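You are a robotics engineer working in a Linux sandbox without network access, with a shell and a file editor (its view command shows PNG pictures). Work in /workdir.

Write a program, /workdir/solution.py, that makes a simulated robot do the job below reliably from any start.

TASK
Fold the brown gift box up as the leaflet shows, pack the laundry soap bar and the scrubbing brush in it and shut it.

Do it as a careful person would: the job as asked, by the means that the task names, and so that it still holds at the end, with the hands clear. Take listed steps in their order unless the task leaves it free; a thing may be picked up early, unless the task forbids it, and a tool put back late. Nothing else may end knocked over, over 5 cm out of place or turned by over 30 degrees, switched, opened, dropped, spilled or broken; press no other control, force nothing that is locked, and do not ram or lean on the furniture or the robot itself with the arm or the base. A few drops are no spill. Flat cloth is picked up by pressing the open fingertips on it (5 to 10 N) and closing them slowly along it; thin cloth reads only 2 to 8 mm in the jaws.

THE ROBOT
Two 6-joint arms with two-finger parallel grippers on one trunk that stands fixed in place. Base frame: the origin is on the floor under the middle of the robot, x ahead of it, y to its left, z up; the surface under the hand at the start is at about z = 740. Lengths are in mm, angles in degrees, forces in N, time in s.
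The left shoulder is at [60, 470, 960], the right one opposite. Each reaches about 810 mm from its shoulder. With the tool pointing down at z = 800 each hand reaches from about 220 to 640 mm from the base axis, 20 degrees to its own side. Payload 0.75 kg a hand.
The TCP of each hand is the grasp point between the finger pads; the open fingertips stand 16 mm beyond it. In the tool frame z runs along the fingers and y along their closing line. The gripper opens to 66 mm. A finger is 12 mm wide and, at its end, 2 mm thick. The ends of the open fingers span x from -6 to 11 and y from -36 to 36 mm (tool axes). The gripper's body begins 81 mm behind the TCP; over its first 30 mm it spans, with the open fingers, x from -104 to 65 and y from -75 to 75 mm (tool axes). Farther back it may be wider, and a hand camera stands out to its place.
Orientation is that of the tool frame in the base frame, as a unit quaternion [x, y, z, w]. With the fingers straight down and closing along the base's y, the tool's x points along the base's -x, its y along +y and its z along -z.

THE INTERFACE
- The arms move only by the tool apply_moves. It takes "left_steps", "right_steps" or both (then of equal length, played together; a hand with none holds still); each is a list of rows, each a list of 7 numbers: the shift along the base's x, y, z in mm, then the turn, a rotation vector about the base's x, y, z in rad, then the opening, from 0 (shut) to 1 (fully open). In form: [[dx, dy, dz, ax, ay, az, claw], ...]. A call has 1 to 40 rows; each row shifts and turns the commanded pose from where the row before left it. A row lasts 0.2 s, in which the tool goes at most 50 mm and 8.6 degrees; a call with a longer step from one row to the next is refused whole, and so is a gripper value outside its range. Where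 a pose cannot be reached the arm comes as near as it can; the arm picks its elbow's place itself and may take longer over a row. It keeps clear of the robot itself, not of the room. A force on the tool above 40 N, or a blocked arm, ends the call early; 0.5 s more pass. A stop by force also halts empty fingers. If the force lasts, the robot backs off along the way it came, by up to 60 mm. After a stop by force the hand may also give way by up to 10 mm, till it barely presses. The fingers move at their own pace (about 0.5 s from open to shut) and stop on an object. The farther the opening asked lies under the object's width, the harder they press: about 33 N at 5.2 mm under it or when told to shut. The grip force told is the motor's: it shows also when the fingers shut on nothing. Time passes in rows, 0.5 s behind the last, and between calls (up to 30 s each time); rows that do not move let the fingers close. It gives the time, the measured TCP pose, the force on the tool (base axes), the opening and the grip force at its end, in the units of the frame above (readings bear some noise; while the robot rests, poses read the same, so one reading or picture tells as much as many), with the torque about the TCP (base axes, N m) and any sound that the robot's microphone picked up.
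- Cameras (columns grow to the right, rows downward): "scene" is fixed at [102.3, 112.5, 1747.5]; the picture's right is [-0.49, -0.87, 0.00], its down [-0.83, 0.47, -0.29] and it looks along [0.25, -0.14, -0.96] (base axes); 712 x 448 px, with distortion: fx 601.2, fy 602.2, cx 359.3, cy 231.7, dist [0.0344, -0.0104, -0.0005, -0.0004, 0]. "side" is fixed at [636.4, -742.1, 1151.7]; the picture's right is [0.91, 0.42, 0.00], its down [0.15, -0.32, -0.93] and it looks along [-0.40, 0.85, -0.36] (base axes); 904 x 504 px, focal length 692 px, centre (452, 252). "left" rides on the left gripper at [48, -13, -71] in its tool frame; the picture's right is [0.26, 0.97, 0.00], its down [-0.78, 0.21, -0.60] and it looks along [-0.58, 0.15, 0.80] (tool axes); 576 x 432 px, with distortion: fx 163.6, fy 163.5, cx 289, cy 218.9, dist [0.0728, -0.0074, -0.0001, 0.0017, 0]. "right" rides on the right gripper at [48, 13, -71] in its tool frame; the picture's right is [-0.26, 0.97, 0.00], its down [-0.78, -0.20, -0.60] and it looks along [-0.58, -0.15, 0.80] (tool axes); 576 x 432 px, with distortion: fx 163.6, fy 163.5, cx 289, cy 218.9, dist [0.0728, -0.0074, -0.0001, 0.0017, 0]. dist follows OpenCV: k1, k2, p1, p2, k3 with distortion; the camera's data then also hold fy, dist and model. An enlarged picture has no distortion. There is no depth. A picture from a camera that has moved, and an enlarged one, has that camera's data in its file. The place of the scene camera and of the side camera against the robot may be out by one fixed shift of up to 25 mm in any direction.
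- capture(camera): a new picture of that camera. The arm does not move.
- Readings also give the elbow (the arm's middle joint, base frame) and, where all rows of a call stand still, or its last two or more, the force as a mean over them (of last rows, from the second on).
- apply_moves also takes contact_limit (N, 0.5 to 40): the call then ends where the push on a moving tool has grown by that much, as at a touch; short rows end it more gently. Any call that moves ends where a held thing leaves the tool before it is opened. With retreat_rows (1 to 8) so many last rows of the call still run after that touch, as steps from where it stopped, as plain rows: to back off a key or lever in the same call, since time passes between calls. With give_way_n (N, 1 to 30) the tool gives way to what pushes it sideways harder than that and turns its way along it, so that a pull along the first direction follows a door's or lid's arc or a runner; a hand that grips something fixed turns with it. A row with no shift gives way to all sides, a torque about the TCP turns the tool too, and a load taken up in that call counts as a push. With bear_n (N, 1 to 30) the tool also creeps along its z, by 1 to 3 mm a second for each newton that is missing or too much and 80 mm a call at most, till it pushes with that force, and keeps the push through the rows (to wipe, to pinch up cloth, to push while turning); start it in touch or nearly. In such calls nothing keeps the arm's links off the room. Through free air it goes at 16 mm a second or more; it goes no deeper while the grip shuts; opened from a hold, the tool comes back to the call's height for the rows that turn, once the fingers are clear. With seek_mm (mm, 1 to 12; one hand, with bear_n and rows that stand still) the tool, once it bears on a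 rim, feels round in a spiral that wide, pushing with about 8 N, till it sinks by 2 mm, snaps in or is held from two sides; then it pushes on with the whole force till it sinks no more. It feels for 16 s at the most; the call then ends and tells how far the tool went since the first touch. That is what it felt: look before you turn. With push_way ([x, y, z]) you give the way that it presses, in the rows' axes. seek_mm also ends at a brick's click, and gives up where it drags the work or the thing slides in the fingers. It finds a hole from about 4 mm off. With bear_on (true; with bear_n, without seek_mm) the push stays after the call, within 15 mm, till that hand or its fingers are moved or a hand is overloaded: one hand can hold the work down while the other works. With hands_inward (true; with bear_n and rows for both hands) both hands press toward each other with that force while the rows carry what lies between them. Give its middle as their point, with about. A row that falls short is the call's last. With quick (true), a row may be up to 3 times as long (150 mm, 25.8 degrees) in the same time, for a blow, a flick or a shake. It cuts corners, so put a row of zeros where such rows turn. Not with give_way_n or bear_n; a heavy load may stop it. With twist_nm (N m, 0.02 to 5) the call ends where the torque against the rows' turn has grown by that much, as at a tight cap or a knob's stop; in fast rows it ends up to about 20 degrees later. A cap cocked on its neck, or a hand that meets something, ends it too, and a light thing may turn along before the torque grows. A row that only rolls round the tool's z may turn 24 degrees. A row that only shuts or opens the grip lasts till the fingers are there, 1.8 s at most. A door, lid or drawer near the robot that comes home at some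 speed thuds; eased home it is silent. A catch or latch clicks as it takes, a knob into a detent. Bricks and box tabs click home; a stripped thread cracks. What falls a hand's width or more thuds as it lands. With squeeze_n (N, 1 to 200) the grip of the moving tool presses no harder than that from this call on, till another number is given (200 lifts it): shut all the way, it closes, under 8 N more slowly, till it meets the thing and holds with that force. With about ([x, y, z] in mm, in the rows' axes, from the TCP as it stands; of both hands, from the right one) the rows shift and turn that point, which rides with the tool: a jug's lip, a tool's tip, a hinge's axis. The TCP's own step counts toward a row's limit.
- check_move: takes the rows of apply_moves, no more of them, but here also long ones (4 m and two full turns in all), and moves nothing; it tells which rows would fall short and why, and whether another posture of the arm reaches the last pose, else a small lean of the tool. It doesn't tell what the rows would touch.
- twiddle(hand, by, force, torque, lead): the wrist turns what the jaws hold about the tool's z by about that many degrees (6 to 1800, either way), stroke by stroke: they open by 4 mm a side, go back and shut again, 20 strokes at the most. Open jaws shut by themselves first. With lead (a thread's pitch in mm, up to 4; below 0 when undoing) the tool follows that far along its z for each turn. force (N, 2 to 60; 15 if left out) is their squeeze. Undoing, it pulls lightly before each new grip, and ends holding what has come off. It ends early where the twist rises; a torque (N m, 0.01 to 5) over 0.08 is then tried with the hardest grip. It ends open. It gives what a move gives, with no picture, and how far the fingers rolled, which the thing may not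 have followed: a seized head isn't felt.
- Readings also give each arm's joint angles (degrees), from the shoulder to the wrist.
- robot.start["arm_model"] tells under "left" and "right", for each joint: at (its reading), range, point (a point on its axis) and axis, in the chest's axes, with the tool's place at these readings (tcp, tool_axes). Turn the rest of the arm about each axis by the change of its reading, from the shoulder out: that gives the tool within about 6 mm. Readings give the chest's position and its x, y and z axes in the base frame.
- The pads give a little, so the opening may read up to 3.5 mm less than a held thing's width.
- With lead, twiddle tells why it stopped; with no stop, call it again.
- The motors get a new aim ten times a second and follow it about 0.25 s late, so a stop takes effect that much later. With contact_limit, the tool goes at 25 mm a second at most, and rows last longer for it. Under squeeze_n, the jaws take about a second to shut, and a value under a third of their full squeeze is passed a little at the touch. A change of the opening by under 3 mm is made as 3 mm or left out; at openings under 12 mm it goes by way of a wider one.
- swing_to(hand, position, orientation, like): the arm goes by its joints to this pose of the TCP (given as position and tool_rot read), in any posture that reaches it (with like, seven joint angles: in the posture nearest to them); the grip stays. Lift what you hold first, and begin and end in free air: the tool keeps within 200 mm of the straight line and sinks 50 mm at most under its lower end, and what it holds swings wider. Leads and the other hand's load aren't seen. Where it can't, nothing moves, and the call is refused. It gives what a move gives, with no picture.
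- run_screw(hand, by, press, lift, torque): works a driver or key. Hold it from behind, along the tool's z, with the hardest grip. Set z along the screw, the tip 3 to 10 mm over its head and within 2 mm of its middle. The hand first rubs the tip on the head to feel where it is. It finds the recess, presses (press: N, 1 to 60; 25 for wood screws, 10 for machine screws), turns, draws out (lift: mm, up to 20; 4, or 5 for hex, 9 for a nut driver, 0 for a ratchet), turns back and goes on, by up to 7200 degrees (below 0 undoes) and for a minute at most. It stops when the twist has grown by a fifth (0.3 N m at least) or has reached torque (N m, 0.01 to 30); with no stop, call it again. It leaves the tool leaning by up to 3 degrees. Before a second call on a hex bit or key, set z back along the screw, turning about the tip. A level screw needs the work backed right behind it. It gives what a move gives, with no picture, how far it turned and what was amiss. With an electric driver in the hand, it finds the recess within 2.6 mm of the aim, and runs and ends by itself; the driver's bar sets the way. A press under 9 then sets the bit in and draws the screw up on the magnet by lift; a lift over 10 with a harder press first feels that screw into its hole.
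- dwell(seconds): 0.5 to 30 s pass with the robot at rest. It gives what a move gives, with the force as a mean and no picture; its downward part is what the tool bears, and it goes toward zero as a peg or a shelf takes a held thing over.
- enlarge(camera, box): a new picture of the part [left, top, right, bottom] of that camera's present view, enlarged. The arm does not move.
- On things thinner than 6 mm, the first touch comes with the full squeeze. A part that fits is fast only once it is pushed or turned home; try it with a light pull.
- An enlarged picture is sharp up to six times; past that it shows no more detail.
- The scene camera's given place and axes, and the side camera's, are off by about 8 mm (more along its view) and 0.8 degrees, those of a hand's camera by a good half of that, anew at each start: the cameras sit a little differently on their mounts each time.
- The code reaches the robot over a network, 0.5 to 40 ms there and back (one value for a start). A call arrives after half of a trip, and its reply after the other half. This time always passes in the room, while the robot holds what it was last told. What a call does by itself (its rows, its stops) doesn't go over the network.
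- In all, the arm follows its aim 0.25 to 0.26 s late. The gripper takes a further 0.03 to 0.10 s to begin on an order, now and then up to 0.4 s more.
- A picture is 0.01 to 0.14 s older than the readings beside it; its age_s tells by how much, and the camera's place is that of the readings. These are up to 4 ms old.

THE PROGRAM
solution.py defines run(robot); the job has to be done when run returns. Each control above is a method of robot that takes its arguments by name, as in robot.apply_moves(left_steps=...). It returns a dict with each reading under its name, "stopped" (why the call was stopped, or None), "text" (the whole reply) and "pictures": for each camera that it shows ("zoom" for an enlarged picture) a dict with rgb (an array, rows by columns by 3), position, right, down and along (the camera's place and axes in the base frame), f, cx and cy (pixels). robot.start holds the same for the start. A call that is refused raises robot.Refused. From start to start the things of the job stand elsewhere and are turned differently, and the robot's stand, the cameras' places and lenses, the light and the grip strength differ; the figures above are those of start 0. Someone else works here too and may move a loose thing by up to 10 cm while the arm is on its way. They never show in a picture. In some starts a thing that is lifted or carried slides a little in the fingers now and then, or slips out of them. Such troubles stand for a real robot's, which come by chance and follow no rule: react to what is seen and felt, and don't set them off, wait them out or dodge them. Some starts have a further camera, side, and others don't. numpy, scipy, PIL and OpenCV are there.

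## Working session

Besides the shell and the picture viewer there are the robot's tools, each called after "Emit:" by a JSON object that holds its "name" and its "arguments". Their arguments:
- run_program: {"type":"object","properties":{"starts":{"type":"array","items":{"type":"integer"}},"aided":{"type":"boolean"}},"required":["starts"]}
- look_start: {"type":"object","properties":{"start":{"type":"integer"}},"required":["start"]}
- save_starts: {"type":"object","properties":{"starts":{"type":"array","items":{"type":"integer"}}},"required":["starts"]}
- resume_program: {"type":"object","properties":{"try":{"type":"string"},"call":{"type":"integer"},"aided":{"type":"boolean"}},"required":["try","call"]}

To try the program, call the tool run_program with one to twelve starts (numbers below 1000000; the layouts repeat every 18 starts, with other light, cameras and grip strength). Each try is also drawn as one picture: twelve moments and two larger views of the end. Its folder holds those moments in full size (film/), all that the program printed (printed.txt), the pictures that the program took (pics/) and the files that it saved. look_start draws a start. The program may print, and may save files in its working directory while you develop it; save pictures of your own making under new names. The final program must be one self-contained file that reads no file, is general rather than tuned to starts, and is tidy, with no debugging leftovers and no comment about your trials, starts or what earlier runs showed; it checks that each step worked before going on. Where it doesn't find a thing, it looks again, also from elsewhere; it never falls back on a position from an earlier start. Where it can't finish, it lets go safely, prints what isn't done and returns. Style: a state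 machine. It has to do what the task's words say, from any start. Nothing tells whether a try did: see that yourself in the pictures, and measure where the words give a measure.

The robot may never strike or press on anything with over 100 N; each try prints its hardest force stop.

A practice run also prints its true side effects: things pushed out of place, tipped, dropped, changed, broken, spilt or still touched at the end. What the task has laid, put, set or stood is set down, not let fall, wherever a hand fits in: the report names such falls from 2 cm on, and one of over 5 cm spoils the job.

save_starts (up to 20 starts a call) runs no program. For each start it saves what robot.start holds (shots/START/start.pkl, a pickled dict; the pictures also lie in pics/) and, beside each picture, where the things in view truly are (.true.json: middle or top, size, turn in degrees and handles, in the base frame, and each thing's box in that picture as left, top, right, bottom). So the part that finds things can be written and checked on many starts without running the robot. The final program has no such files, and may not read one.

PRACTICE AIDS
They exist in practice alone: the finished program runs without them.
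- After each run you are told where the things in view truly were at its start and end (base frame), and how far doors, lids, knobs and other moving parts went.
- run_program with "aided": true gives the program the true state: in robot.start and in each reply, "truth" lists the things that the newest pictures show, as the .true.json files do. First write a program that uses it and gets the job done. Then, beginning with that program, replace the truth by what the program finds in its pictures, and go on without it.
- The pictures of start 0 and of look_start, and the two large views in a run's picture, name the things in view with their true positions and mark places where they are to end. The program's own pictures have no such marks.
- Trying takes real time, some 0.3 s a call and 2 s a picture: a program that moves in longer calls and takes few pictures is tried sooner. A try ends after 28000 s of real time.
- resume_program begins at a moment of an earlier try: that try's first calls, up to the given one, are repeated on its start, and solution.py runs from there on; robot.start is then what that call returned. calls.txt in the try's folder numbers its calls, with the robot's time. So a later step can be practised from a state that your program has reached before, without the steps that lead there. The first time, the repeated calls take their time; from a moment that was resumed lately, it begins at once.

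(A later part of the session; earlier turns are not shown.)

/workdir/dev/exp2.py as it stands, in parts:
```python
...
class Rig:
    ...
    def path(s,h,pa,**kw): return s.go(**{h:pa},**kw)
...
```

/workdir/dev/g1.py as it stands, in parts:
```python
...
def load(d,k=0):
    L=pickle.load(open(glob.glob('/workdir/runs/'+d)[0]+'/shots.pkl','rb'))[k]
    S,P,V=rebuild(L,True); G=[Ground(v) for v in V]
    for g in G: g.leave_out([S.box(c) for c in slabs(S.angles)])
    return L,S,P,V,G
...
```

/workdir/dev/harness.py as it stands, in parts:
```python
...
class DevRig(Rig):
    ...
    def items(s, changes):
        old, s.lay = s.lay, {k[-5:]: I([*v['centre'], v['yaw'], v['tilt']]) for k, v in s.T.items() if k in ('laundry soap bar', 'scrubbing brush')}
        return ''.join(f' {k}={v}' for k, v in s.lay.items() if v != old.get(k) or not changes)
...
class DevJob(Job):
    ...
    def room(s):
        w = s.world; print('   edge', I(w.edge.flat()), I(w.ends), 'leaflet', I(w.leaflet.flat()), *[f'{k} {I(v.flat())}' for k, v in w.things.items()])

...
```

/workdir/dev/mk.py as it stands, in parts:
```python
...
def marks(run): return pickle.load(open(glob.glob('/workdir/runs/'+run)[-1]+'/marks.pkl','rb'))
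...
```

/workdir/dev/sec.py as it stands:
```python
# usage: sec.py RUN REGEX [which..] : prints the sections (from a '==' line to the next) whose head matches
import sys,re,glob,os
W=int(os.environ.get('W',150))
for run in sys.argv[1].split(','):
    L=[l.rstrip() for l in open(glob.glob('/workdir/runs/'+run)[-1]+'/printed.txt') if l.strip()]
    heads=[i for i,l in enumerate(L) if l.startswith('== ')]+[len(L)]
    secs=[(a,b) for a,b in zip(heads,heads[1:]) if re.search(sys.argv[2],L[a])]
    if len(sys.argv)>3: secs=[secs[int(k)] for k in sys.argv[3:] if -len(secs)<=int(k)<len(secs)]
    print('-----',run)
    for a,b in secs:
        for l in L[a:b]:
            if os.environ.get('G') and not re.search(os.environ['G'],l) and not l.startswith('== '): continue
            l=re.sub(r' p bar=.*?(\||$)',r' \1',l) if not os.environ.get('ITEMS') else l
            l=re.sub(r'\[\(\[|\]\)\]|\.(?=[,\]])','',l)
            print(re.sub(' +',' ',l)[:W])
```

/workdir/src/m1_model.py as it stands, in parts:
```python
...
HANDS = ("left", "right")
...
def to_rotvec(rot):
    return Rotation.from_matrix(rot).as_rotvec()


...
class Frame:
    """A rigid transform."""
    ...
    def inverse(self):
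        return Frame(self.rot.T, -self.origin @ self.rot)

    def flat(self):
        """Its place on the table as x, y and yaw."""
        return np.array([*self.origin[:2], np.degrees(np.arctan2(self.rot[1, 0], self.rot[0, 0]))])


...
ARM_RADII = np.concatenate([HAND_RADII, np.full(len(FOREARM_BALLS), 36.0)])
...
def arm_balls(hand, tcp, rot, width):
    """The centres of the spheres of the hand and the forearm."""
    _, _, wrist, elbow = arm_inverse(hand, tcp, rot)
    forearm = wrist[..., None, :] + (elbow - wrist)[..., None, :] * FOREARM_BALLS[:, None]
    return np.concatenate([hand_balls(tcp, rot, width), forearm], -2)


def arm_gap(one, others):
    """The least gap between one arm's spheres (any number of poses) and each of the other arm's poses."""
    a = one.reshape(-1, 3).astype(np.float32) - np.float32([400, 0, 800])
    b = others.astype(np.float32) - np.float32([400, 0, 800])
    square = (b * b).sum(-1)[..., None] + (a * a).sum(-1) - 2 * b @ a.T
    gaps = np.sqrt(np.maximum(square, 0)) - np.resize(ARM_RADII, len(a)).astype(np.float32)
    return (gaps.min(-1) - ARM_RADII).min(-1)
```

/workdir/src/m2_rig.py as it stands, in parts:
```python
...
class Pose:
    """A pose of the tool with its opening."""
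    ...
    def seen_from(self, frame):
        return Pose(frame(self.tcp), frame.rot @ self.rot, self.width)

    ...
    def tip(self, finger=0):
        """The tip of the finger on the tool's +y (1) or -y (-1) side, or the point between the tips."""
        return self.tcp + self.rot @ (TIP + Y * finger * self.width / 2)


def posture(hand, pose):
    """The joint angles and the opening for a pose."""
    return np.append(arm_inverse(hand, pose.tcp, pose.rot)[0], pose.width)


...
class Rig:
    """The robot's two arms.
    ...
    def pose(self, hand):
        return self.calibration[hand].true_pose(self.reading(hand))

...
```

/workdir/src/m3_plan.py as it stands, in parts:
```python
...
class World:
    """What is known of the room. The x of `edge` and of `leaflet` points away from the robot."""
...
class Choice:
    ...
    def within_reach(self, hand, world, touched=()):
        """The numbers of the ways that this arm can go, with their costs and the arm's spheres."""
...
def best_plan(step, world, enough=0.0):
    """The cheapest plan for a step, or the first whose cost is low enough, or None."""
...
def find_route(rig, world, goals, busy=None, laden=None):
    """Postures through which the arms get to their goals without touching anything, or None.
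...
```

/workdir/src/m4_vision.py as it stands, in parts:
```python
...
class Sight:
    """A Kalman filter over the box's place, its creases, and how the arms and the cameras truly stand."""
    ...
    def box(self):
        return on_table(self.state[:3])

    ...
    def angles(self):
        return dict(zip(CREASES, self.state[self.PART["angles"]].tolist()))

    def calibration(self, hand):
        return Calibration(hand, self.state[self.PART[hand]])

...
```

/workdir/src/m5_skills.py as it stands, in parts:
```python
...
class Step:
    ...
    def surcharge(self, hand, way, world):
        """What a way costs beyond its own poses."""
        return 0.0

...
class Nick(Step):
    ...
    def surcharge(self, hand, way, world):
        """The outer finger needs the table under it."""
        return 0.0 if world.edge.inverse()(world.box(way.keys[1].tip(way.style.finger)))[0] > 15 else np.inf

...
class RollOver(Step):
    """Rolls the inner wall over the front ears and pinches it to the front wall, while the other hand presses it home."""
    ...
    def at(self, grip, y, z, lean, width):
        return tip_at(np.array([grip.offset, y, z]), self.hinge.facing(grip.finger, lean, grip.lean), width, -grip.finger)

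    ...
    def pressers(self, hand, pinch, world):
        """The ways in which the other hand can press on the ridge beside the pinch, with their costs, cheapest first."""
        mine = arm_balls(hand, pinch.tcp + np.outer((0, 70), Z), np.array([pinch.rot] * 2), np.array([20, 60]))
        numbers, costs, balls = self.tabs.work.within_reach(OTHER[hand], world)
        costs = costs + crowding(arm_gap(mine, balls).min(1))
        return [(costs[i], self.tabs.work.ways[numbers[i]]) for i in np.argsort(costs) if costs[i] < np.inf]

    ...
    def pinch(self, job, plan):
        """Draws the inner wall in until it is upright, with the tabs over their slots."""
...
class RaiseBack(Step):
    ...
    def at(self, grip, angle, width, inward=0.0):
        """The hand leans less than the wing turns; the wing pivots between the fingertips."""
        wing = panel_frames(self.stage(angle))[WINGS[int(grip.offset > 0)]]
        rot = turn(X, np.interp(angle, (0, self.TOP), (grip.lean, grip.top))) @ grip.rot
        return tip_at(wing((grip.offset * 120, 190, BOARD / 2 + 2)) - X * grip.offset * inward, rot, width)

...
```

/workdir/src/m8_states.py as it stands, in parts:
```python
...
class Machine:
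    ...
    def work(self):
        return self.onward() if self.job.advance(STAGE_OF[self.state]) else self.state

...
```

```bash
cd /workdir; sed -n 60,243p src/m2_rig.py
```

```text
        axes = tool_axes((-0.5767, -0.1527 * s, 0.8025), np.array([-0.7758, -0.2052 * s, -0.5966]))
        self.mount = nudged(Frame(axes, np.array([48.0, 13.0 * s, -71.0])), values[self.MOUNT])

    def true_pose(self, read):
        return posed(self.hand, posture(self.hand, read) + self.offsets).seen_from(self.foot)

    def read_posture(self, pose):
        return posture(self.hand, pose.seen_from(self.foot.inverse())) - self.offsets

    def camera(self, pose):
        return Frame(pose.rot, pose.tcp) @ self.mount


class Rig:
    """The robot's two arms.

    `aim` is where each tool would rest now if nothing touched it. What is `sent` differs from that by the joints'
    sag, and by their friction, which makes each joint trail in the direction of its `lead`.
    """

    def __init__(self, robot):
        self.robot = robot
        self.reply = robot.start
        self.heard = ""
        self.calibration = {hand: Calibration(hand) for hand in HANDS}
        self.aim = {hand: self.pose(hand) for hand in HANDS}
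        self.lead = {hand: np.zeros(6) for hand in HANDS}
        self.sent = {hand: self.command(hand) for hand in HANDS}

    def take(self, reply):
        if "left_position" in reply:
            self.reply = reply
            self.heard += reply["text"]
        return reply

    def recalibrate(self, calibration):
        hand = calibration.hand
        self.aim[hand] = calibration.true_pose(posed(hand, self.calibration[hand].read_posture(self.aim[hand])))
        self.calibration[hand] = calibration

    def pose(self, hand):
        return self.calibration[hand].true_pose(self.reading(hand))

    def reading(self, hand):
        rot = Rotation.from_quat(self.reply[f"{hand}_tool_rot"]).as_matrix()
        width = float(np.clip(self.reply[f"{hand}_width"], 0, JAW))
        return Pose(np.array(self.reply[f"{hand}_position"], float), rot, width)

    def joints(self, hand):
        return np.delete(self.reply[f"{hand}_joint angles"], 2)

    def effort(self, hand):
        """The force with which the tool pushes."""
        return -np.array(self.reply[f"{hand}_force"], float)

    def moment(self, hand):
        return np.array(self.reply[f"{hand}_moment"], float)

    def command(self, hand):
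        q = self.calibration[hand].read_posture(self.aim[hand])
        return posed(hand, q + np.append(JOINT_PLAY * self.lead[hand] - JOINT_SAG, 0))

    def next_row(self, hand):
        """The row that takes the command as near to the aim as one row can."""
        last, goal = self.sent[hand], self.command(hand)
        shift, spin = capped(goal.tcp - last.tcp, 49.5), capped(to_rotvec(goal.rot @ last.rot.T), np.radians(8.5))
        self.sent[hand] = Pose(last.tcp + shift, from_rotvec(spin) @ last.rot, goal.width)
        return [*map(float, shift), *map(float, spin), float(np.clip(goal.width / JAW, 0, 1))]

    def rows_to(self, hand, poses, step, angle, stuck):
        rows = []
        for pose in poses:
            start = self.aim[hand]
            shift, spin = pose.tcp - start.tcp, to_rotvec(pose.rot @ start.rot.T)
            count = int(np.ceil(max(np.linalg.norm(shift) / step, np.degrees(np.linalg.norm(spin)) / angle, 1e-6)))
            for share in np.linspace(0, 1, count + 1)[1:]:
                before = posture(hand, self.aim[hand])
                self.aim[hand] = Pose(start.tcp + shift * share, from_rotvec(spin * share) @ start.rot, pose.width)
                if not stuck:
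                    self.lead[hand] = np.clip(self.lead[hand] + 25 * (posture(hand, self.aim[hand]) - before)[:6], -1, 1)
                rows.append(self.next_row(hand))
        while max(map(abs, (row := self.next_row(hand))[:6])) > 1e-4:
            rows.append(row)
        return rows

    def move(self, paths, step=40.0, angle=8.0, stuck=False, **options):
        """Takes the hands through their lists of poses, together. A tool that is stuck only changes its push."""
        rows = {hand: self.rows_to(hand, poses, step, angle, stuck) for hand, poses in paths.items()}
        count = max(map(len, rows.values()))
        for hand in rows:
            rows[hand] += [[0.0] * 6 + [rows[hand][-1][6]]] * (count - len(rows[hand]))
        for first in range(0, count, 40):
            steps = {f"{hand}_steps": part[first:first + 40] for hand, part in rows.items()}
            try:
                stopped = self.take(self.robot.apply_moves(**steps, **options))["stopped"]
            except self.robot.Refused as refusal:
                stopped = str(refusal)
            if stopped:
                for hand in rows:
                    self.sent[hand], self.lead[hand] = self.reading(hand).opened(self.aim[hand].width), np.zeros(6)
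                    sagged = posed(hand, posture(hand, self.sent[hand]) + np.append(JOINT_SAG, 0))
                    self.aim[hand] = self.calibration[hand].true_pose(sagged)
                if "left the tool" in stopped and all(len(poses) == 1 for poses in paths.values()):
                    return self.move(paths, step, angle, stuck, **options)
                raise Trouble(stopped)

    def go(self, hand, *poses, **options):
        self.move({hand: poses}, **options)

    def settle(self, *hands, within=1.5, tries=2):
        """In free air: takes the readings as the truth about the aims, and moves again where they are off."""
        goals = {hand: self.aim[hand] for hand in hands}
        for tries_left in range(tries, -1, -1):
            for hand in hands:
                self.aim[hand] = self.pose(hand).opened(goals[hand].width)
                self.sent[hand] = self.command(hand)
            off = {hand: [goal] for hand, goal in goals.items() if np.linalg.norm(goal.tcp - self.aim[hand].tcp) > within}
            if not off or not tries_left:
                return
            self.move(off)

    def sprung(self, hand, pose, force):
        """The aim at which the soft arm pushes with that much more force than it does at `pose`."""
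        jacobian = arm_forward(hand, self.joints(hand))[2]
        give = jacobian @ (jacobian[:3].T @ force / JOINT_STIFFNESS)
        return Pose(pose.tcp + 1000 * give[:3], from_rotvec(give[3:]) @ pose.rot, pose.width)

    def push(self, hand, force):
        self.go(hand, self.sprung(hand, self.aim[hand], force), stuck=True)

    def lag_force(self, hand, goal):
        """How much harder the arm would have to push to get its TCP to a goal."""
        jacobian = arm_forward(hand, self.joints(hand))[2][:3]
        return np.linalg.solve(1000 * jacobian @ (jacobian / JOINT_STIFFNESS).T, goal.tcp - self.pose(hand).tcp)

    def lag(self, hand, goal):
        return np.linalg.norm(goal.tcp - self.pose(hand).tcp)

    def follow(self, stops, most=8.0, step=12.0, note=None):
        """Goes through stops that give each hand a pose and the force expected there. A hand that lags pushes up to `most` harder."""
        extra = dict.fromkeys(HANDS, np.zeros(3))
        for goals in stops:
            self.move({hand: [self.sprung(hand, pose, force + extra[hand])] for hand, (pose, force) in goals.items()}, step=step)
            for hand, (pose, _) in goals.items():
                extra[hand] = capped(extra[hand] + 0.6 * self.lag_force(hand, pose), most)
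            if note: note("lag " + " / ".join(",".join(f"{v:.0f}" for v in pose.tcp - self.pose(hand).tcp) for hand, (pose, _) in goals.items()))

    def hold_force(self, hand, force, tries=2, within=2.5):
        """Brings the push of a tool that is stuck on something to this force."""
        for _ in range(tries):
            error = force - self.effort(hand)
            if np.linalg.norm(error) < within:
                return
            self.push(hand, 0.7 * error)

    def touch(self, hand, pose):
        """Comes straight down to a pose, or on beyond it, until a fingertip touches something firm."""
        self.go(hand, pose.shifted(Z * 9), step=25)
        self.settle(hand, tries=0)
        free = self.effort(hand)[2]
        for depth in (1, 5, 9, 13, 17):
            self.go(hand, pose.shifted(-Z * depth), step=5)
            if free - self.effort(hand)[2] > 4.5:
                return
        raise Trouble("the finger found nothing to press on")

    def press_on(self, hand, pose, force):
        self.touch(hand, pose)
        self.hold_force(hand, force, tries=4, within=3.5)

    def lift_off(self, hand, height):
        """Takes the load off a pressing tool, and raises it, slowly at first."""
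        here = self.pose(hand).opened(self.aim[hand].width)
        rising = [here.shifted(Z * z) for z in (0, 5, 10, 20, height)]
        self.go(hand, *rising, step=22)

    def wait(self, seconds):
        self.take(self.robot.dwell(seconds=seconds))

    def picture(self, camera):
        return self.take(self.robot.capture(camera=camera))["pictures"][camera]

    def enlarged(self, camera, box):
        return self.take(self.robot.enlarge(camera=camera, box=[int(side) for side in box]))["pictures"]["zoom"]
```

```bash
cd /workdir; cat > dev/r1.py <<'E'
# r1.py RUN CALL : rebuilds rig and world at a call of a run (sight from the last shot before it)
import sys,pickle; sys.path.insert(0,'/workdir'); from solution import *
class Fake:
    Refused=Exception
    def __init__(s,r): s.start=r
def rebuild(run,call):
    d=f'/workdir/runs/{run}/'; log,shots,marks=(pickle.load(open(d+n+'.pkl','rb')) for n in ('log','shots','marks'))
    aims,_=log[call]; reply=[r for _,r in log[:call+1] if 'left_position' in r][-1]
    S=Sight(); S.state=[s for s in shots if s['calls']<=call][-1]['after']
    m=marks[max(k for k in marks if k<=call)]
    rig=Rig(Fake(reply)); rig.calibration={h:S.calibration(h) for h in HANDS}
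    rig.aim={h:Pose(*aims[h],rig.pose(h).width) for h in HANDS}
    done={(k if isinstance(k,str) else (globals()[k[0]],k[1])):v for k,v in m['more']['done'].items()}
    w=World(S.box,Frame(*m['edge']),Frame(*m['leaflet']),{k:Frame(*v) for k,v in m['things'].items()},{**S.angles,**done},m['ends'])
    return rig,w
E
cat > /tmp/t.py <<'E'
sys_=__import__('sys'); sys_.path.insert(0,'/workdir/dev')
from r1 import *
rig,w=rebuild('071_start19',446)
step=RollOver(w.angles); w.angles.update(step.pinched)
P=step.pressers('right',rig.pose('right'),w); print(len(P),[round(c,1) for c,_ in P[:40]])
inv=w.box.inverse(); print(inv(rig.pose('left').tip()),inv(rig.pose('right').tip()), posture('left',rig.aim['left']))
for c,p in P[:12]:
    g=p.keys[0].seen_from(w.box); r=find_route(rig,w,{'left':g},busy='right')
    b=arm_balls('left',g.tcp,g.rot,0); rp=rig.pose('right'); m=arm_balls('right',rp.tcp,rp.rot,rp.width)
    print(round(c,1),p.style,p.keys[1].rot[:,2].round(1),r and len(r),posture('left',g).round(),'room',(w.room(b)-ARM_RADII).min().round(),'gap',arm_gap(b,m[None]).round())
E
timeout 200 python3 /tmp/t.py
```

```text
0 []
[-23.5 118.3   4.3] [-48.9 -74.7  15.8] [ 48.3  32.1 112.3  20.7  44.1  58.7   0. ]
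```

```bash
cd /workdir; cat > /tmp/t.py <<'E'
sys_=__import__('sys'); sys_.path.insert(0,'/workdir/dev')
from r1 import *
rig,w=rebuild('071_start19',446)
step=RollOver(w.angles); w.angles.update(step.pinched)
def show(pinch):
    mine = arm_balls('right', pinch.tcp + np.outer((0, 70), Z), np.array([pinch.rot] * 2), np.array([20, 60]))
    numbers, costs, balls = step.tabs.work.within_reach('left', w)
    g=arm_gap(mine,balls).min(1); o=np.argsort(-g)[:6]
    print(len(numbers),[(step.tabs.work.ways[numbers[i]].style[0],round(costs[i],1),round(g[i])) for i in o])
show(rig.pose('right'))
rig0,w0=rebuild('071_start19',425); s0=RollOver(w0.angles); p=best_plan(s0,w0); print(p.cost,p.hand,p.way.style,p.way.cost,s0.surcharge(p.hand,p.way,w0),w0.box.flat(),w.box.flat())
pl=s0.at(p.way.style,-68,12,0,20).seen_from(w.box); show(pl); print(pl.tcp-rig.pose('right').tcp,np.degrees(to_rotvec(pl.rot@rig.pose('right').rot.T)))
E
timeout 200 python3 /tmp/t.py; python3 dev/sec.py 071_start51 'RollOver|PressTabs' | cut -c1-150 | tail -32; grep -h '^== RollOver' runs/07[01]_start*/printed.txt | cut -c1-100
```

```text
423 [(np.float64(72.0), np.float64(2.1), 11), (np.float64(72.0), np.float64(2.6), 11), (np.float64(72.0), np.float64(2.2), 10), (np.float64(72.0), np.float64(2.1), 10), (np.float64(72.0), np.float64(2.3), 10), (np.float64(72.0), np.float64(1.5), 8)]
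3.1217003620173798 right Grip(finger=-1, offset=-52, rot=None, lean=10, top=0.0) 0.14792899408284024 2.0596978985467844 [345.   58.6  26.8] [344.   56.9  26.7]
423 [(np.float64(72.0), np.float64(2.1), 14), (np.float64(72.0), np.float64(2.6), 13), (np.float64(72.0), np.float64(2.2), 12), (np.float64(72.0), np.float64(2.1), 12), (np.float64(72.0), np.float64(2.3), 12), (np.float64(72.0), np.float64(1.5), 11)]
[-1.2 -4.4 -3.8] [0.1 0.5 0.1]
 pinch 8.6 tip 54,-82,17 F 4,-0,-5 A 59,119,5 F 1,-3,-21 t=556 #439 (441,-31,0) fw=90 wt=70 iw=110
 glance err -8,-2,1 lfe+4
 pressed tip 53,-80,17 F -1,-1,1 A -75,-80,58 F 1,-3,-24 t=569 #450 (443,-30,-1) wt=71 iw=109
 eased 8.6 10.7 tip 53,-80,17 F -1,-2,1 A -75,-80,58 F 2,-4,-23 t=570 #451 (443,-30,-1)
 rocked tip 53,-80,17 F -2,-2,1 A -76,-81,55 F 1,1,-20 t=574 #456 (443,-30,-2) iw=109
 eased 9.0 7.6 tip 53,-80,17 F -1,-2,1 A -76,-81,55 F 1,1,-21 t=575 #457 (443,-30,-2)
 rocked tip 53,-81,17 F 0,-2,-3 A -76,-81,55 F -1,2,-22 t=579 #462 (443,-30,-2)
 eased 9.0 5.0 tip 53,-81,17 F -3,-5,-2 A -76,-81,55 F -1,2,-23 t=580 #463 (443,-30,-2)
 rocked tip 53,-81,17 F -2,-4,-3 A -76,-81,55 F -0,1,-22 t=583 #468 (443,-30,-2) wt=74 iw=106
 rocked tip 53,-90,16 F 5,5,-1 A -76,-81,55 F 0,4,-20 t=588 #475 (444,-30,-2) wt=77 iw=102
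 TROUBLE the tabs did not click t=594 #478 (444,-30,-2) fw=90 lfe=90 rfe=90
 done t=607 #486 (444,-30,-2) fw=90 wt=77 iw=102 ls=90 lfe=90 lbe=92 rs=91? rfe=90 rbe=95 | err -4,-0,-0 wt-61 iw+48 lfe+4
== RollOver inner wall right cost 1.9 z 1,5,-8 tip 55,-104,55 anchor 55,120,3 2,-1,-10
 glance err -4,-0,0 wt-61 iw+48 lfe+4
 glance err -7,-2,-0 wt-62 iw+48 lfe+4
 lag 4,-10,-2 tip 54,-98,46 F 4,3,-2 A 57,122,5 F -0,-4,-21 t=618 #495 (445,-31,-2)
 lag 4,-6,-1 tip 53,-85,49 F 5,3,-0 A 57,122,5 F 1,-4,-20 t=619 #496 (445,-31,-2)
 lag 4,-4,-0 tip 53,-76,51 F 5,4,-2 A 57,122,5 F 1,-4,-21 t=620 #497 (445,-31,-2)
 lag 1,3,5 tip 53,-83,44 F 4,6,-1 A 57,122,5 F 1,-4,-22 t=621 #498 (445,-31,-2)
 lag -5,15,11 tip 57,-102,36 F 5,6,-2 A 57,122,5 F 0,-4,-21 t=622 #499 (445,-31,-2)
 lag -6,13,6 tip 57,-100,30 F -0,0,-2 A 57,122,5 F 0,-4,-20 t=623 #500 (445,-31,-2)
 lag -5,9,2 tip 57,-96,23 F -1,-1,-2 A 57,122,5 F 1,-3,-21 t=624 #501 (444,-31,-2)
 lag -4,6,0 tip 57,-94,17 F -7,-6,3 A 57,122,5 F 0,-4,-20 t=625 #502 (444,-31,-2)
 lag -5,6,-1 tip 57,-94,15 F -6,-7,4 A 57,122,5 F -0,-3,-21 t=626 #503 (444,-31,-2)
 pinch 8.3 tip 56,-78,15 F 3,-4,0 A 57,120,5 F 0,-2,-19 t=627 #505 (443,-32,-3) wt=78
 glance err -3,1,0 wt-8 iw+8 lfe+4
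 pressed tip 55,-80,14 F 2,1,-1 A -70,-76,62 F 1,-2,-24 t=643 #516 (443,-36,-3) wt=80 iw=101
 NOTE heard: click, click
 eased 8.8 9.8 tip 56,-81,14 F -3,-4,-6 A -70,-76,62 F 1,-1,-24 t=644 #517 (443,-36,-3) wt=84 iw=97
 rocked tip 56,-88,13 F 5,5,-2 A -70,-75,61 F 1,-3,-25 t=650 #524 (443,-36,-3) fw=90 wt=87 iw=92
 done t=658 #531 (443,-36,-3) fw=90 wt=87 iw=92 ls=90 lfe=90 lbe=92 rs=91? rfe=90 rbe=95 | err -3,-1,1
#### LID_EDGES t=658 #531 (443,-36,-3) fw=90 wt=87 iw=92 ls=90 lfe=90 lbe=92 rs=91? rfe=90 rbe=95 
== RollOver inner wall right cost 2.0 z 2,4,-9 tip 53,-194,51 anchor 55,120,3 2,-1,-10
== RollOver inner wall right cost 2.5 z 2,4,-9 tip 53,-195,50 anchor 55,120,3 1,-2,-10
== RollOver inner wall right cost 1.8 z -2,4,-9 tip 51,-193,52 anchor 55,120,3 2,-1,-10
== RollOver inner wall right cost 2.5 z -2,4,-9 tip 51,-193,53 anchor 55,120,3 0,0,-10
== RollOver inner wall right cost 1.6 z -3,4,-8 tip 28,-194,51 anchor 25,120,3 3,0,-10
== RollOver inner wall left cost 2.0 z -2,4,-9 tip -53,-193,53 anchor -55,120,3 -2,-1,-10
== RollOver inner wall right cost 1.7 z -2,4,-9 tip 29,-193,52 anchor 25,120,3 2,-1,-10
== RollOver inner wall left cost 2.3 z 0,4,-9 tip -52,-193,52 anchor -55,120,3 -1,-2,-10
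== RollOver inner wall right cost 2.4 z -2,4,-9 tip 51,-193,53 anchor 55,120,3 -1,-2,-10
== RollOver inner wall right cost 2.1 z -3,4,-8 tip 28,-195,50 anchor 25,120,3 0,0,-10
== RollOver inner wall right cost 2.7 z 2,4,-9 tip 31,-193,52 anchor 25,120,3 0,0,-10
== RollOver inner wall right cost 3.1 z 2,4,-9 tip -51,-193,52 anchor -25,120,3 -3,0,-10
== RollOver inner wall right cost 2.5 z -2,4,-9 tip 29,-193,52 anchor 25,120,3 0,0,-10
== RollOver inner wall left cost 2.2 z 0,4,-9 tip -30,-193,52 anchor 0,120,3 -2,-1,-10
== RollOver inner wall right cost 1.7 z -2,4,-9 tip 29,-193,53 anchor 25,120,3 2,-1,-10
== RollOver inner wall right cost 2.8 z 0,4,-9 tip 52,-192,53 anchor 55,120,3 0,0,-10
== RollOver inner wall left cost 3.6 z -3,4,-8 tip 28,-194,52 anchor 0,100,3 2,-1,-10
== RollOver inner wall right cost 2.1 z -3,4,-8 tip 28,-194,51 anchor 25,120,3 0,0,-10
== RollOver inner wall left cost 1.9 z -2,4,-9 tip -53,-194,52 anchor -55,120,3 -1,-2,-10
== RollOver inner wall right cost 1.7 z -2,4,-9 tip 29,-193,52 anchor 25,120,3 2,-1,-10
== RollOver inner wall right cost 1.9 z 2,4,-9 tip 53,-195,50 anchor 55,120,3 2,-1,-10
== RollOver inner wall right cost 1.9 z 1,5,-8 tip 55,-104,55 anchor 55,120,3 2,-1,-10
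```

```bash
cd /workdir; grep -h 'heard' runs/07[01]_start*/printed.txt | sort | uniq -c; python3 dev/sec.py 071_start28 'RollOver' | cut -c1-150 | tail -9; grep -o 'wt=[0-9]*' runs/071_start28/printed.txt | tail -12 | tr '\n' ' '; ITEMS=1 W=190 python3 dev/sec.py 071_start27 'Pack|Fetch|Transfer' | head -60
```

```text
     20    NOTE heard: click, click
 pressed tip 29,-79,14 F 1,1,-2 A -72,-74,63 F -2,3,-24 t=542 #416 (415,-64,-17) wt=71 iw=109
 eased 8.8 10.9 tip 29,-80,13 F 1,2,-4 A -72,-74,63 F -1,2,-25 t=543 #417 (415,-65,-17) wt=74 iw=106
 rocked tip 29,-80,13 F 2,2,-4 A -72,-73,62 F 1,1,-24 t=546 #422 (415,-65,-17) wt=78 iw=102
 eased 9.0 7.3 tip 29,-81,13 F 1,1,-2 A -72,-73,62 F 0,0,-25 t=548 #423 (415,-66,-17)
 NOTE heard: click, click
 rocked tip 28,-82,13 F 1,3,-5 A -72,-73,62 F 2,-3,-26 t=551 #428 (415,-66,-18) wt=81 iw=100
 rocked tip 28,-90,12 F 5,5,-1 A -72,-73,62 F 2,-3,-27 t=557 #435 (415,-66,-18) iw=98
 done t=568 #442 (415,-66,-18) fw=90 wt=81 iw=98 ls=91 lfe=90 lbe=90 rs=91 rfe=90 rbe=92? | err 1,-3,-0 wt+9 iw-8
#### LID_EDGES t=568 #442 (415,-66,-18) fw=90 wt=81 iw=98 ls=91 lfe=90 lbe=90 rs=91 rfe=90 rbe=92? 
wt=81 wt=81 wt=81 wt=81 wt=81 wt=81 wt=81 wt=83 wt=83 wt=83 wt=83 wt=83 ----- 071_start27
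== Transfer soap bar right cost 1.8 z 0,-5,-9 tip -385,-339,13
 spot 564,-116,90 true 567,-108,754,-90
 gripped 50.2 tip -206,-205,11 F -5,7,-0 A 261,151,300 F -0,-0,-1 t=14 #11 (405,123,78)
 done t=28 #23 (405,123,78) p bar=670,-321,754,-167,0 brush=696,-182,755,119,0 | err 2,5,-0
#### SIDES t=28 #23 (405,123,78) p bar=670,-321,754,-167,0 brush=696,-182,755,119,0 cpu 3
== Pack soap bar right cost 0.8 z -0,-4,-9 tip 33,5,16
 spot 680,-320,15 true 670,-321,754,-167
 TROUBLE the soap bar has been moved t=994 #741 (389,5,-141)
 done t=1000 #747 (389,5,-141) fw=90 wt=93 iw=86 bw=26 l=-0.7 lf=45 ls=90 lfe=90 lbe=94? llw=95? rs=91 rfe=90 rbe=92 rlw=92 p bar=670,-321,754,-167,0 brush=705,-179,755,109,0 | err 8,1,-0 iw
== Pack soap bar right cost 1.7 z 1,-5,-9 tip 33,5,16
 spot 676,-320,9 true 670,-321,754,-167
 gripped 49.6 tip -14,428,13 F -2,1,-2 A -191,-371,310 F 0,-0,3 t=1009 #754 (389,5,-141)
 glance err 8,2,-0 iw+4 lfe+7 rfe-6
 done t=1029 #767 (389,5,-141) fw=90 wt=93 iw=86 bw=26 l=-0.7 lf=45 ls=90 lfe=90 lbe=94? llw=95? rs=91 rfe=90 rbe=92 rlw=92 p bar=370,-13,757,-49,0 brush=705,-179,755,109,0 | err 8,1,-0 iw+4
== Fetch brush right cost 3.0 z -6,0,-8 tip -120,350,31
 spot 712,-180,108 true 705,-179,755,109
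 TROUBLE the brush has been moved t=1036 #770 (389,5,-141)
 done t=1044 #776 (389,5,-141) fw=90 wt=93 iw=86 bw=26 l=-0.7 lf=45 ls=90 lfe=90 lbe=94? llw=95? rs=91 rfe=90 rbe=92 rlw=92 p bar=370,-13,757,-49,0 brush=705,-179,755,109,0 | err 8,1,-0 iw+4
== Fetch brush right cost 3.1 z -7,0,-7 tip -122,359,31
 spot 712,-180,111 true 705,-179,755,109
 drag tip -110,360,33 F 9,-0,-14 A -190,-370,312 F 1,-1,2 t=1058 #787 (389,5,-141) brush=691,-188,755,110,0
 drag tip -88,364,33 F 9,-1,-13 A -190,-370,312 F 1,-1,2 t=1060 #788 (389,5,-141) brush=677,-204,755,110,0
 drag tip -66,366,33 F 8,-2,-13 A -190,-370,312 F 1,-2,2 t=1061 #789 (389,5,-141) brush=661,-219,755,110,0
 drag tip -47,366,32 F 8,-2,-10 A -190,-370,312 F 0,-1,2 t=1062 #790 (389,5,-141) brush=646,-231,755,110,0
 drag tip -27,366,32 F 7,-2,-12 A -190,-370,312 F 1,-1,3 t=1063 #791 (389,5,-141) brush=631,-243,755,110,0
 drag tip -6,365,31 F 7,-2,-11 A -190,-370,312 F 1,-2,1 t=1064 #792 (389,5,-141) brush=615,-255,755,110,0
 done t=1071 #797 (389,5,-141) fw=90 wt=93 iw=86 bw=26 l=-0.7 lf=45 ls=90 lfe=90 lbe=94? llw=95? rs=91 rfe=90 rbe=92 rlw=92 p bar=370,-13,757,-49,0 brush=615,-255,755,110,0 | err 8,1,-0 iw+4
== Pack brush right cost 2.9 z -2,-1,-10 tip -33,5,16
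 spot 620,-248,108 true 615,-255,755,110
 gripped 54.1 tip -13,338,9 F 5,-2,3 A -190,-370,310 F 0,-1,2 t=1080 #803 (389,5,-141)
 TROUBLE the brush is not between the fingers t=1080 #803 (389,5,-141)
 done t=1088 #809 (389,5,-141) fw=90 wt=93 iw=86 bw=26 l=-0.7 lf=45 ls=90 lfe=90 lbe=94? llw=95? rs=91 rfe=90 rbe=92 rlw=92 p bar=370,-13,757,-49,0 brush=613,-256,755,110,0 | err 8,1,-0 iw+4
== Pack brush right cost 3.2 z -2,0,-10 tip -33,5,16
 spot 620,-248,111 true 613,-256,755,110
 gripped 46.1 tip -17,337,15 F -9,3,-2 A -191,-370,309 F 0,-1,2 t=1098 #815 (389,5,-141) brush=615,-255,755,110,0
 TROUBLE no free way for the arms t=1099 #816 (389,5,-141) brush=613,-255,846,110,0
 done t=1113 #828 (389,5,-141) fw=90 wt=93 iw=86 bw=27 l=-0.7 lf=45 ls=90 lfe=90 lbe=94? llw=95? rs=91 rfe=90 rbe=92 rlw=92 p bar=370,-13,757,-49,0 brush=617,-253,755,110,0 | err 8,1,-0 iw+4
== Pack brush right cost 3.4 z -2,-4,-9 tip -33,5,16
 spot 624,-248,111 true 617,-253,755,110
 gripped 45.1 tip -18,339,11 F 5,-2,-1 A -191,-372,311 F 0,-0,2 t=1124 #835 (389,5,-141) brush=615,-254,756,111,0
 glance err 8,1,-0 iw+4 lfe+8 rfe-6
 done t=1146 #847 (389,4,-141) fw=90 wt=93 iw=86 bw=27 l=-0.7 lf=45 ls=90 lfe=90 lbe=94? llw=95? rs=91 rfe=90 rbe=92 rlw=92 p bar=364,-16,757,-51,0 brush=424,21,758,128,0 | err 7,1,-0 iw+4 l
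#### SHUT t=1146 #847 (389,4,-141) fw=90 wt=93 iw=86 bw=27 l=-0.7 lf=45 ls=90 lfe=90 lbe=94? llw=95? rs=91 rfe=90 rbe=92 rlw=92 p bar=364,-16,757,-51,0 brush=424,21,758,128,0 cpu 144
```

```bash
cd /workdir; python3 dev/sec.py 071_start28 'RollOver' | cut -c1-150 | head -17;  python3 dev/sec.py 071_start51 'RollOver' 0 | cut -c1-150 | head -17; ITEMS=1 W=170 G='spot|gripped|TROUBLE' python3 dev/sec.py 071_start28,071_start33 'Pack' | head -40
```

```text
----- 071_start28
== RollOver inner wall right cost 1.7 z -2,4,-9 tip 29,-193,53 anchor 25,120,3 2,-1,-10
 glance err 2,-3,-0 iw-5
 glance err -1,-1,-0 iw-5
 lag -1,-2,-1 tip 28,-165,69 F 4,5,-1 A 28,119,4 F -1,-2,-21 t=519 #394 (414,-61,-17) fw=54 wt=3.0 iw=12
 lag -0,-1,-1 tip 28,-107,88 F 4,6,-1 A 28,119,4 F -1,-2,-21 t=521 #395 (414,-61,-17^2) fw=84 wt=3.9 bw=1.9 rfe=90
 lag 0,1,0 tip 28,-95,86 F 4,7,-2 A 28,119,4 F -1,-2,-20 t=522 #396 (414,-61,-17^2) fw=90 wt=8.6 iw=17
 lag 1,6,4 tip 28,-91,75 F 4,9,-4 A 28,119,4 F -2,-2,-21 t=522 #397 (414,-61,-17) wt=31 iw=24 bw=0.4 rfe=92
 lag -1,5,3 tip 31,-89,66 F 6,9,-3 A 28,119,4 F -1,-3,-21 t=524 #398 (414,-61,-17) wt=54
 lag -2,3,2 tip 32,-89,55 F 3,9,-5 A 28,119,4 F 0,-2,-21 t=524 #399 (414,-61,-17) wt=68 iw=31 rfe=90
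 lag -2,1,1 tip 32,-87,46 F 4,6,-4 A 28,119,4 F -1,-2,-21 t=525 #400 (414,-61,-17) wt=69 iw=44
 lag -1,1,0 tip 31,-90,35 F -2,-1,-6 A 28,119,4 F -0,-2,-21 t=526 #401 (414,-61,-17) wt=71 iw=55
 lag -0,-1,1 tip 30,-86,24 F -1,-2,-5 A 28,119,4 F -0,-3,-21 t=527 #402 (414,-61,-17) fw=87 wt=81 iw=59 lfe=90
 lag 1,-2,-1 tip 29,-87,18 F -6,-9,2 A 28,119,4 F -0,-3,-22 t=529 #403 (414,-61,-17) fw=88 wt=80 iw=70
 lag 1,-1,-1 tip 29,-88,15 F -5,-11,2 A 28,119,4 F 0,-2,-21 t=530 #404 (414,-61,-17) fw=88 wt=82 iw=78
 pinch 8.2 tip 31,-81,14 F 3,-4,-0 A 28,117,4 F -3,-1,-17 t=532 #406 (415,-64,-16) fw=90 wt=70 iw=110
 glance err -2,-3,0
----- 071_start51
== RollOver inner wall right cost 1.9 z 2,4,-9 tip 53,-195,50 anchor 55,120,3 2,-1,-10
 glance err -3,0,0 iw-4
 glance err -7,-0,0
 lag 1,-5,-2 tip 53,-163,68 F 1,0,3 A 59,120,5 F 3,-6,-21 t=543 #426 (440,-30,0) fw=57 wt=2.8 iw=11
 lag 1,-2,-1 tip 54,-106,88 F 5,4,-1 A 59,120,5 F 3,-6,-21 t=545 #427 (440,-30,0^3) fw=85 wt=4.3 iw=12 bw=2.7
 lag 1,2,1 tip 54,-95,85 F 6,7,-2 A 59,120,5 F 3,-5,-21 t=546 #428 (440,-30,0^2) fw=91 wt=11 iw=18
 lag -2,7,6 tip 55,-92,73 F 6,8,-3 A 59,120,5 F 3,-5,-23 t=547 #429 (440,-30,0) wt=36 iw=23 bw=-0.0 rfe=94
 lag -4,7,4 tip 56,-91,66 F 5,7,-4 A 59,120,5 F 3,-4,-22 t=548 #430 (440,-30,0) wt=59
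 lag -4,5,2 tip 56,-92,56 F 4,6,-5 A 59,120,5 F 3,-5,-22 t=549 #431 (440,-30,0) wt=69 iw=32
 lag 2,-0,3 tip 50,-87,44 F 5,5,-2 A 59,120,5 F 4,-5,-21 t=549 #432 (440,-30,0) wt=80 iw=35
 lag 2,1,3 tip 50,-89,33 F 0,-1,-5 A 59,120,5 F 2,-6,-22 t=550 #433 (440,-30,0) wt=93 ls=90 lfe=93
 lag 0,-0,-1 tip 52,-87,26 F 0,-1,-4 A 59,120,5 F 2,-5,-21 t=552 #434 (440,-30,0) fw=88 wt=97 iw=40 lfe=90 rfe=90
 lag -1,-3,-4 tip 53,-86,21 F -5,-8,0 A 59,120,5 F 3,-5,-21 t=553 #435 (440,-30,0) iw=48
 lag -1,-1,-2 tip 53,-88,16 F -5,-9,1 A 59,120,5 F 2,-5,-22 t=554 #436 (440,-30,0) iw=61
 pinch 18.6 tip 53,-82,17 F 5,-1,-4 A 59,119,5 F 1,-2,-21 t=555 #438 (440,-31,0) wt=80 iw=88
 pinch 8.6 tip 54,-82,17 F 4,-0,-5 A 59,119,5 F 1,-3,-21 t=556 #439 (441,-31,0) fw=90 wt=70 iw=110
----- 071_start28
== Pack brush right cost 0.0 z 0,1,-10 tip -33,5,16
 spot 528,-380,-6 true 528,-373,755,176
 gripped 43.9 tip 313,-265,13 F 5,3,-1 A -204,375,307 F -1,-1,2 t=849 #649 (345,-6,-24) brush=529,-371,756,175,0
== Pack soap bar right cost 2.0 z 2,-0,-10 tip 33,5,16
 spot 264,-364,126 true 268,-358,754,-53
 gripped 34.6 tip 69,-355,15 F 1,1,3 A -203,375,307 F 1,0,3 t=875 #668 (345,-6,-24)
 TROUBLE the soap bar is not between the fingers t=877 #669 (345,-6,-24)
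== Pack soap bar right cost 0.9 z 0,2,-10 tip 33,5,16
 spot 272,-440,123 true 272,-431,754,-54
 gripped 48.1 tip 106,-423,12 F -0,-1,-3 A -203,374,306 F -0,-0,2 t=892 #680 (345,-6,-24)
----- 071_start33
== Pack brush right cost 0.2 z 0,1,-10 tip -33,5,16
 spot 324,-232,9 true 336,-225,755,8
 gripped 43.5 tip 94,-211,14 F -1,1,0 A -247,337,308 F -1,1,3 t=911 #690 (358,4,-31) brush=337,-225,756,8,0
== Pack soap bar right cost 0.6 z 1,1,-10 tip 33,5,16
 spot 344,-340,12 true 357,-330,754,12
 gripped 36.6 tip 168,-296,16 F -2,-2,3 A -247,339,308 F -0,-1,4 t=931 #708 (358,4,-31)
 TROUBLE the soap bar is not between the fingers t=932 #709 (358,4,-31)
== Pack soap bar right cost 1.6 z 1,-0,-10 tip 33,5,16
 spot 288,-372,12 true 303,-363,754,12
 gripped 48.9 tip 135,-354,12 F 1,1,-0 A -246,338,307 F -1,-1,4 t=945 #720 (358,4,-31)
```

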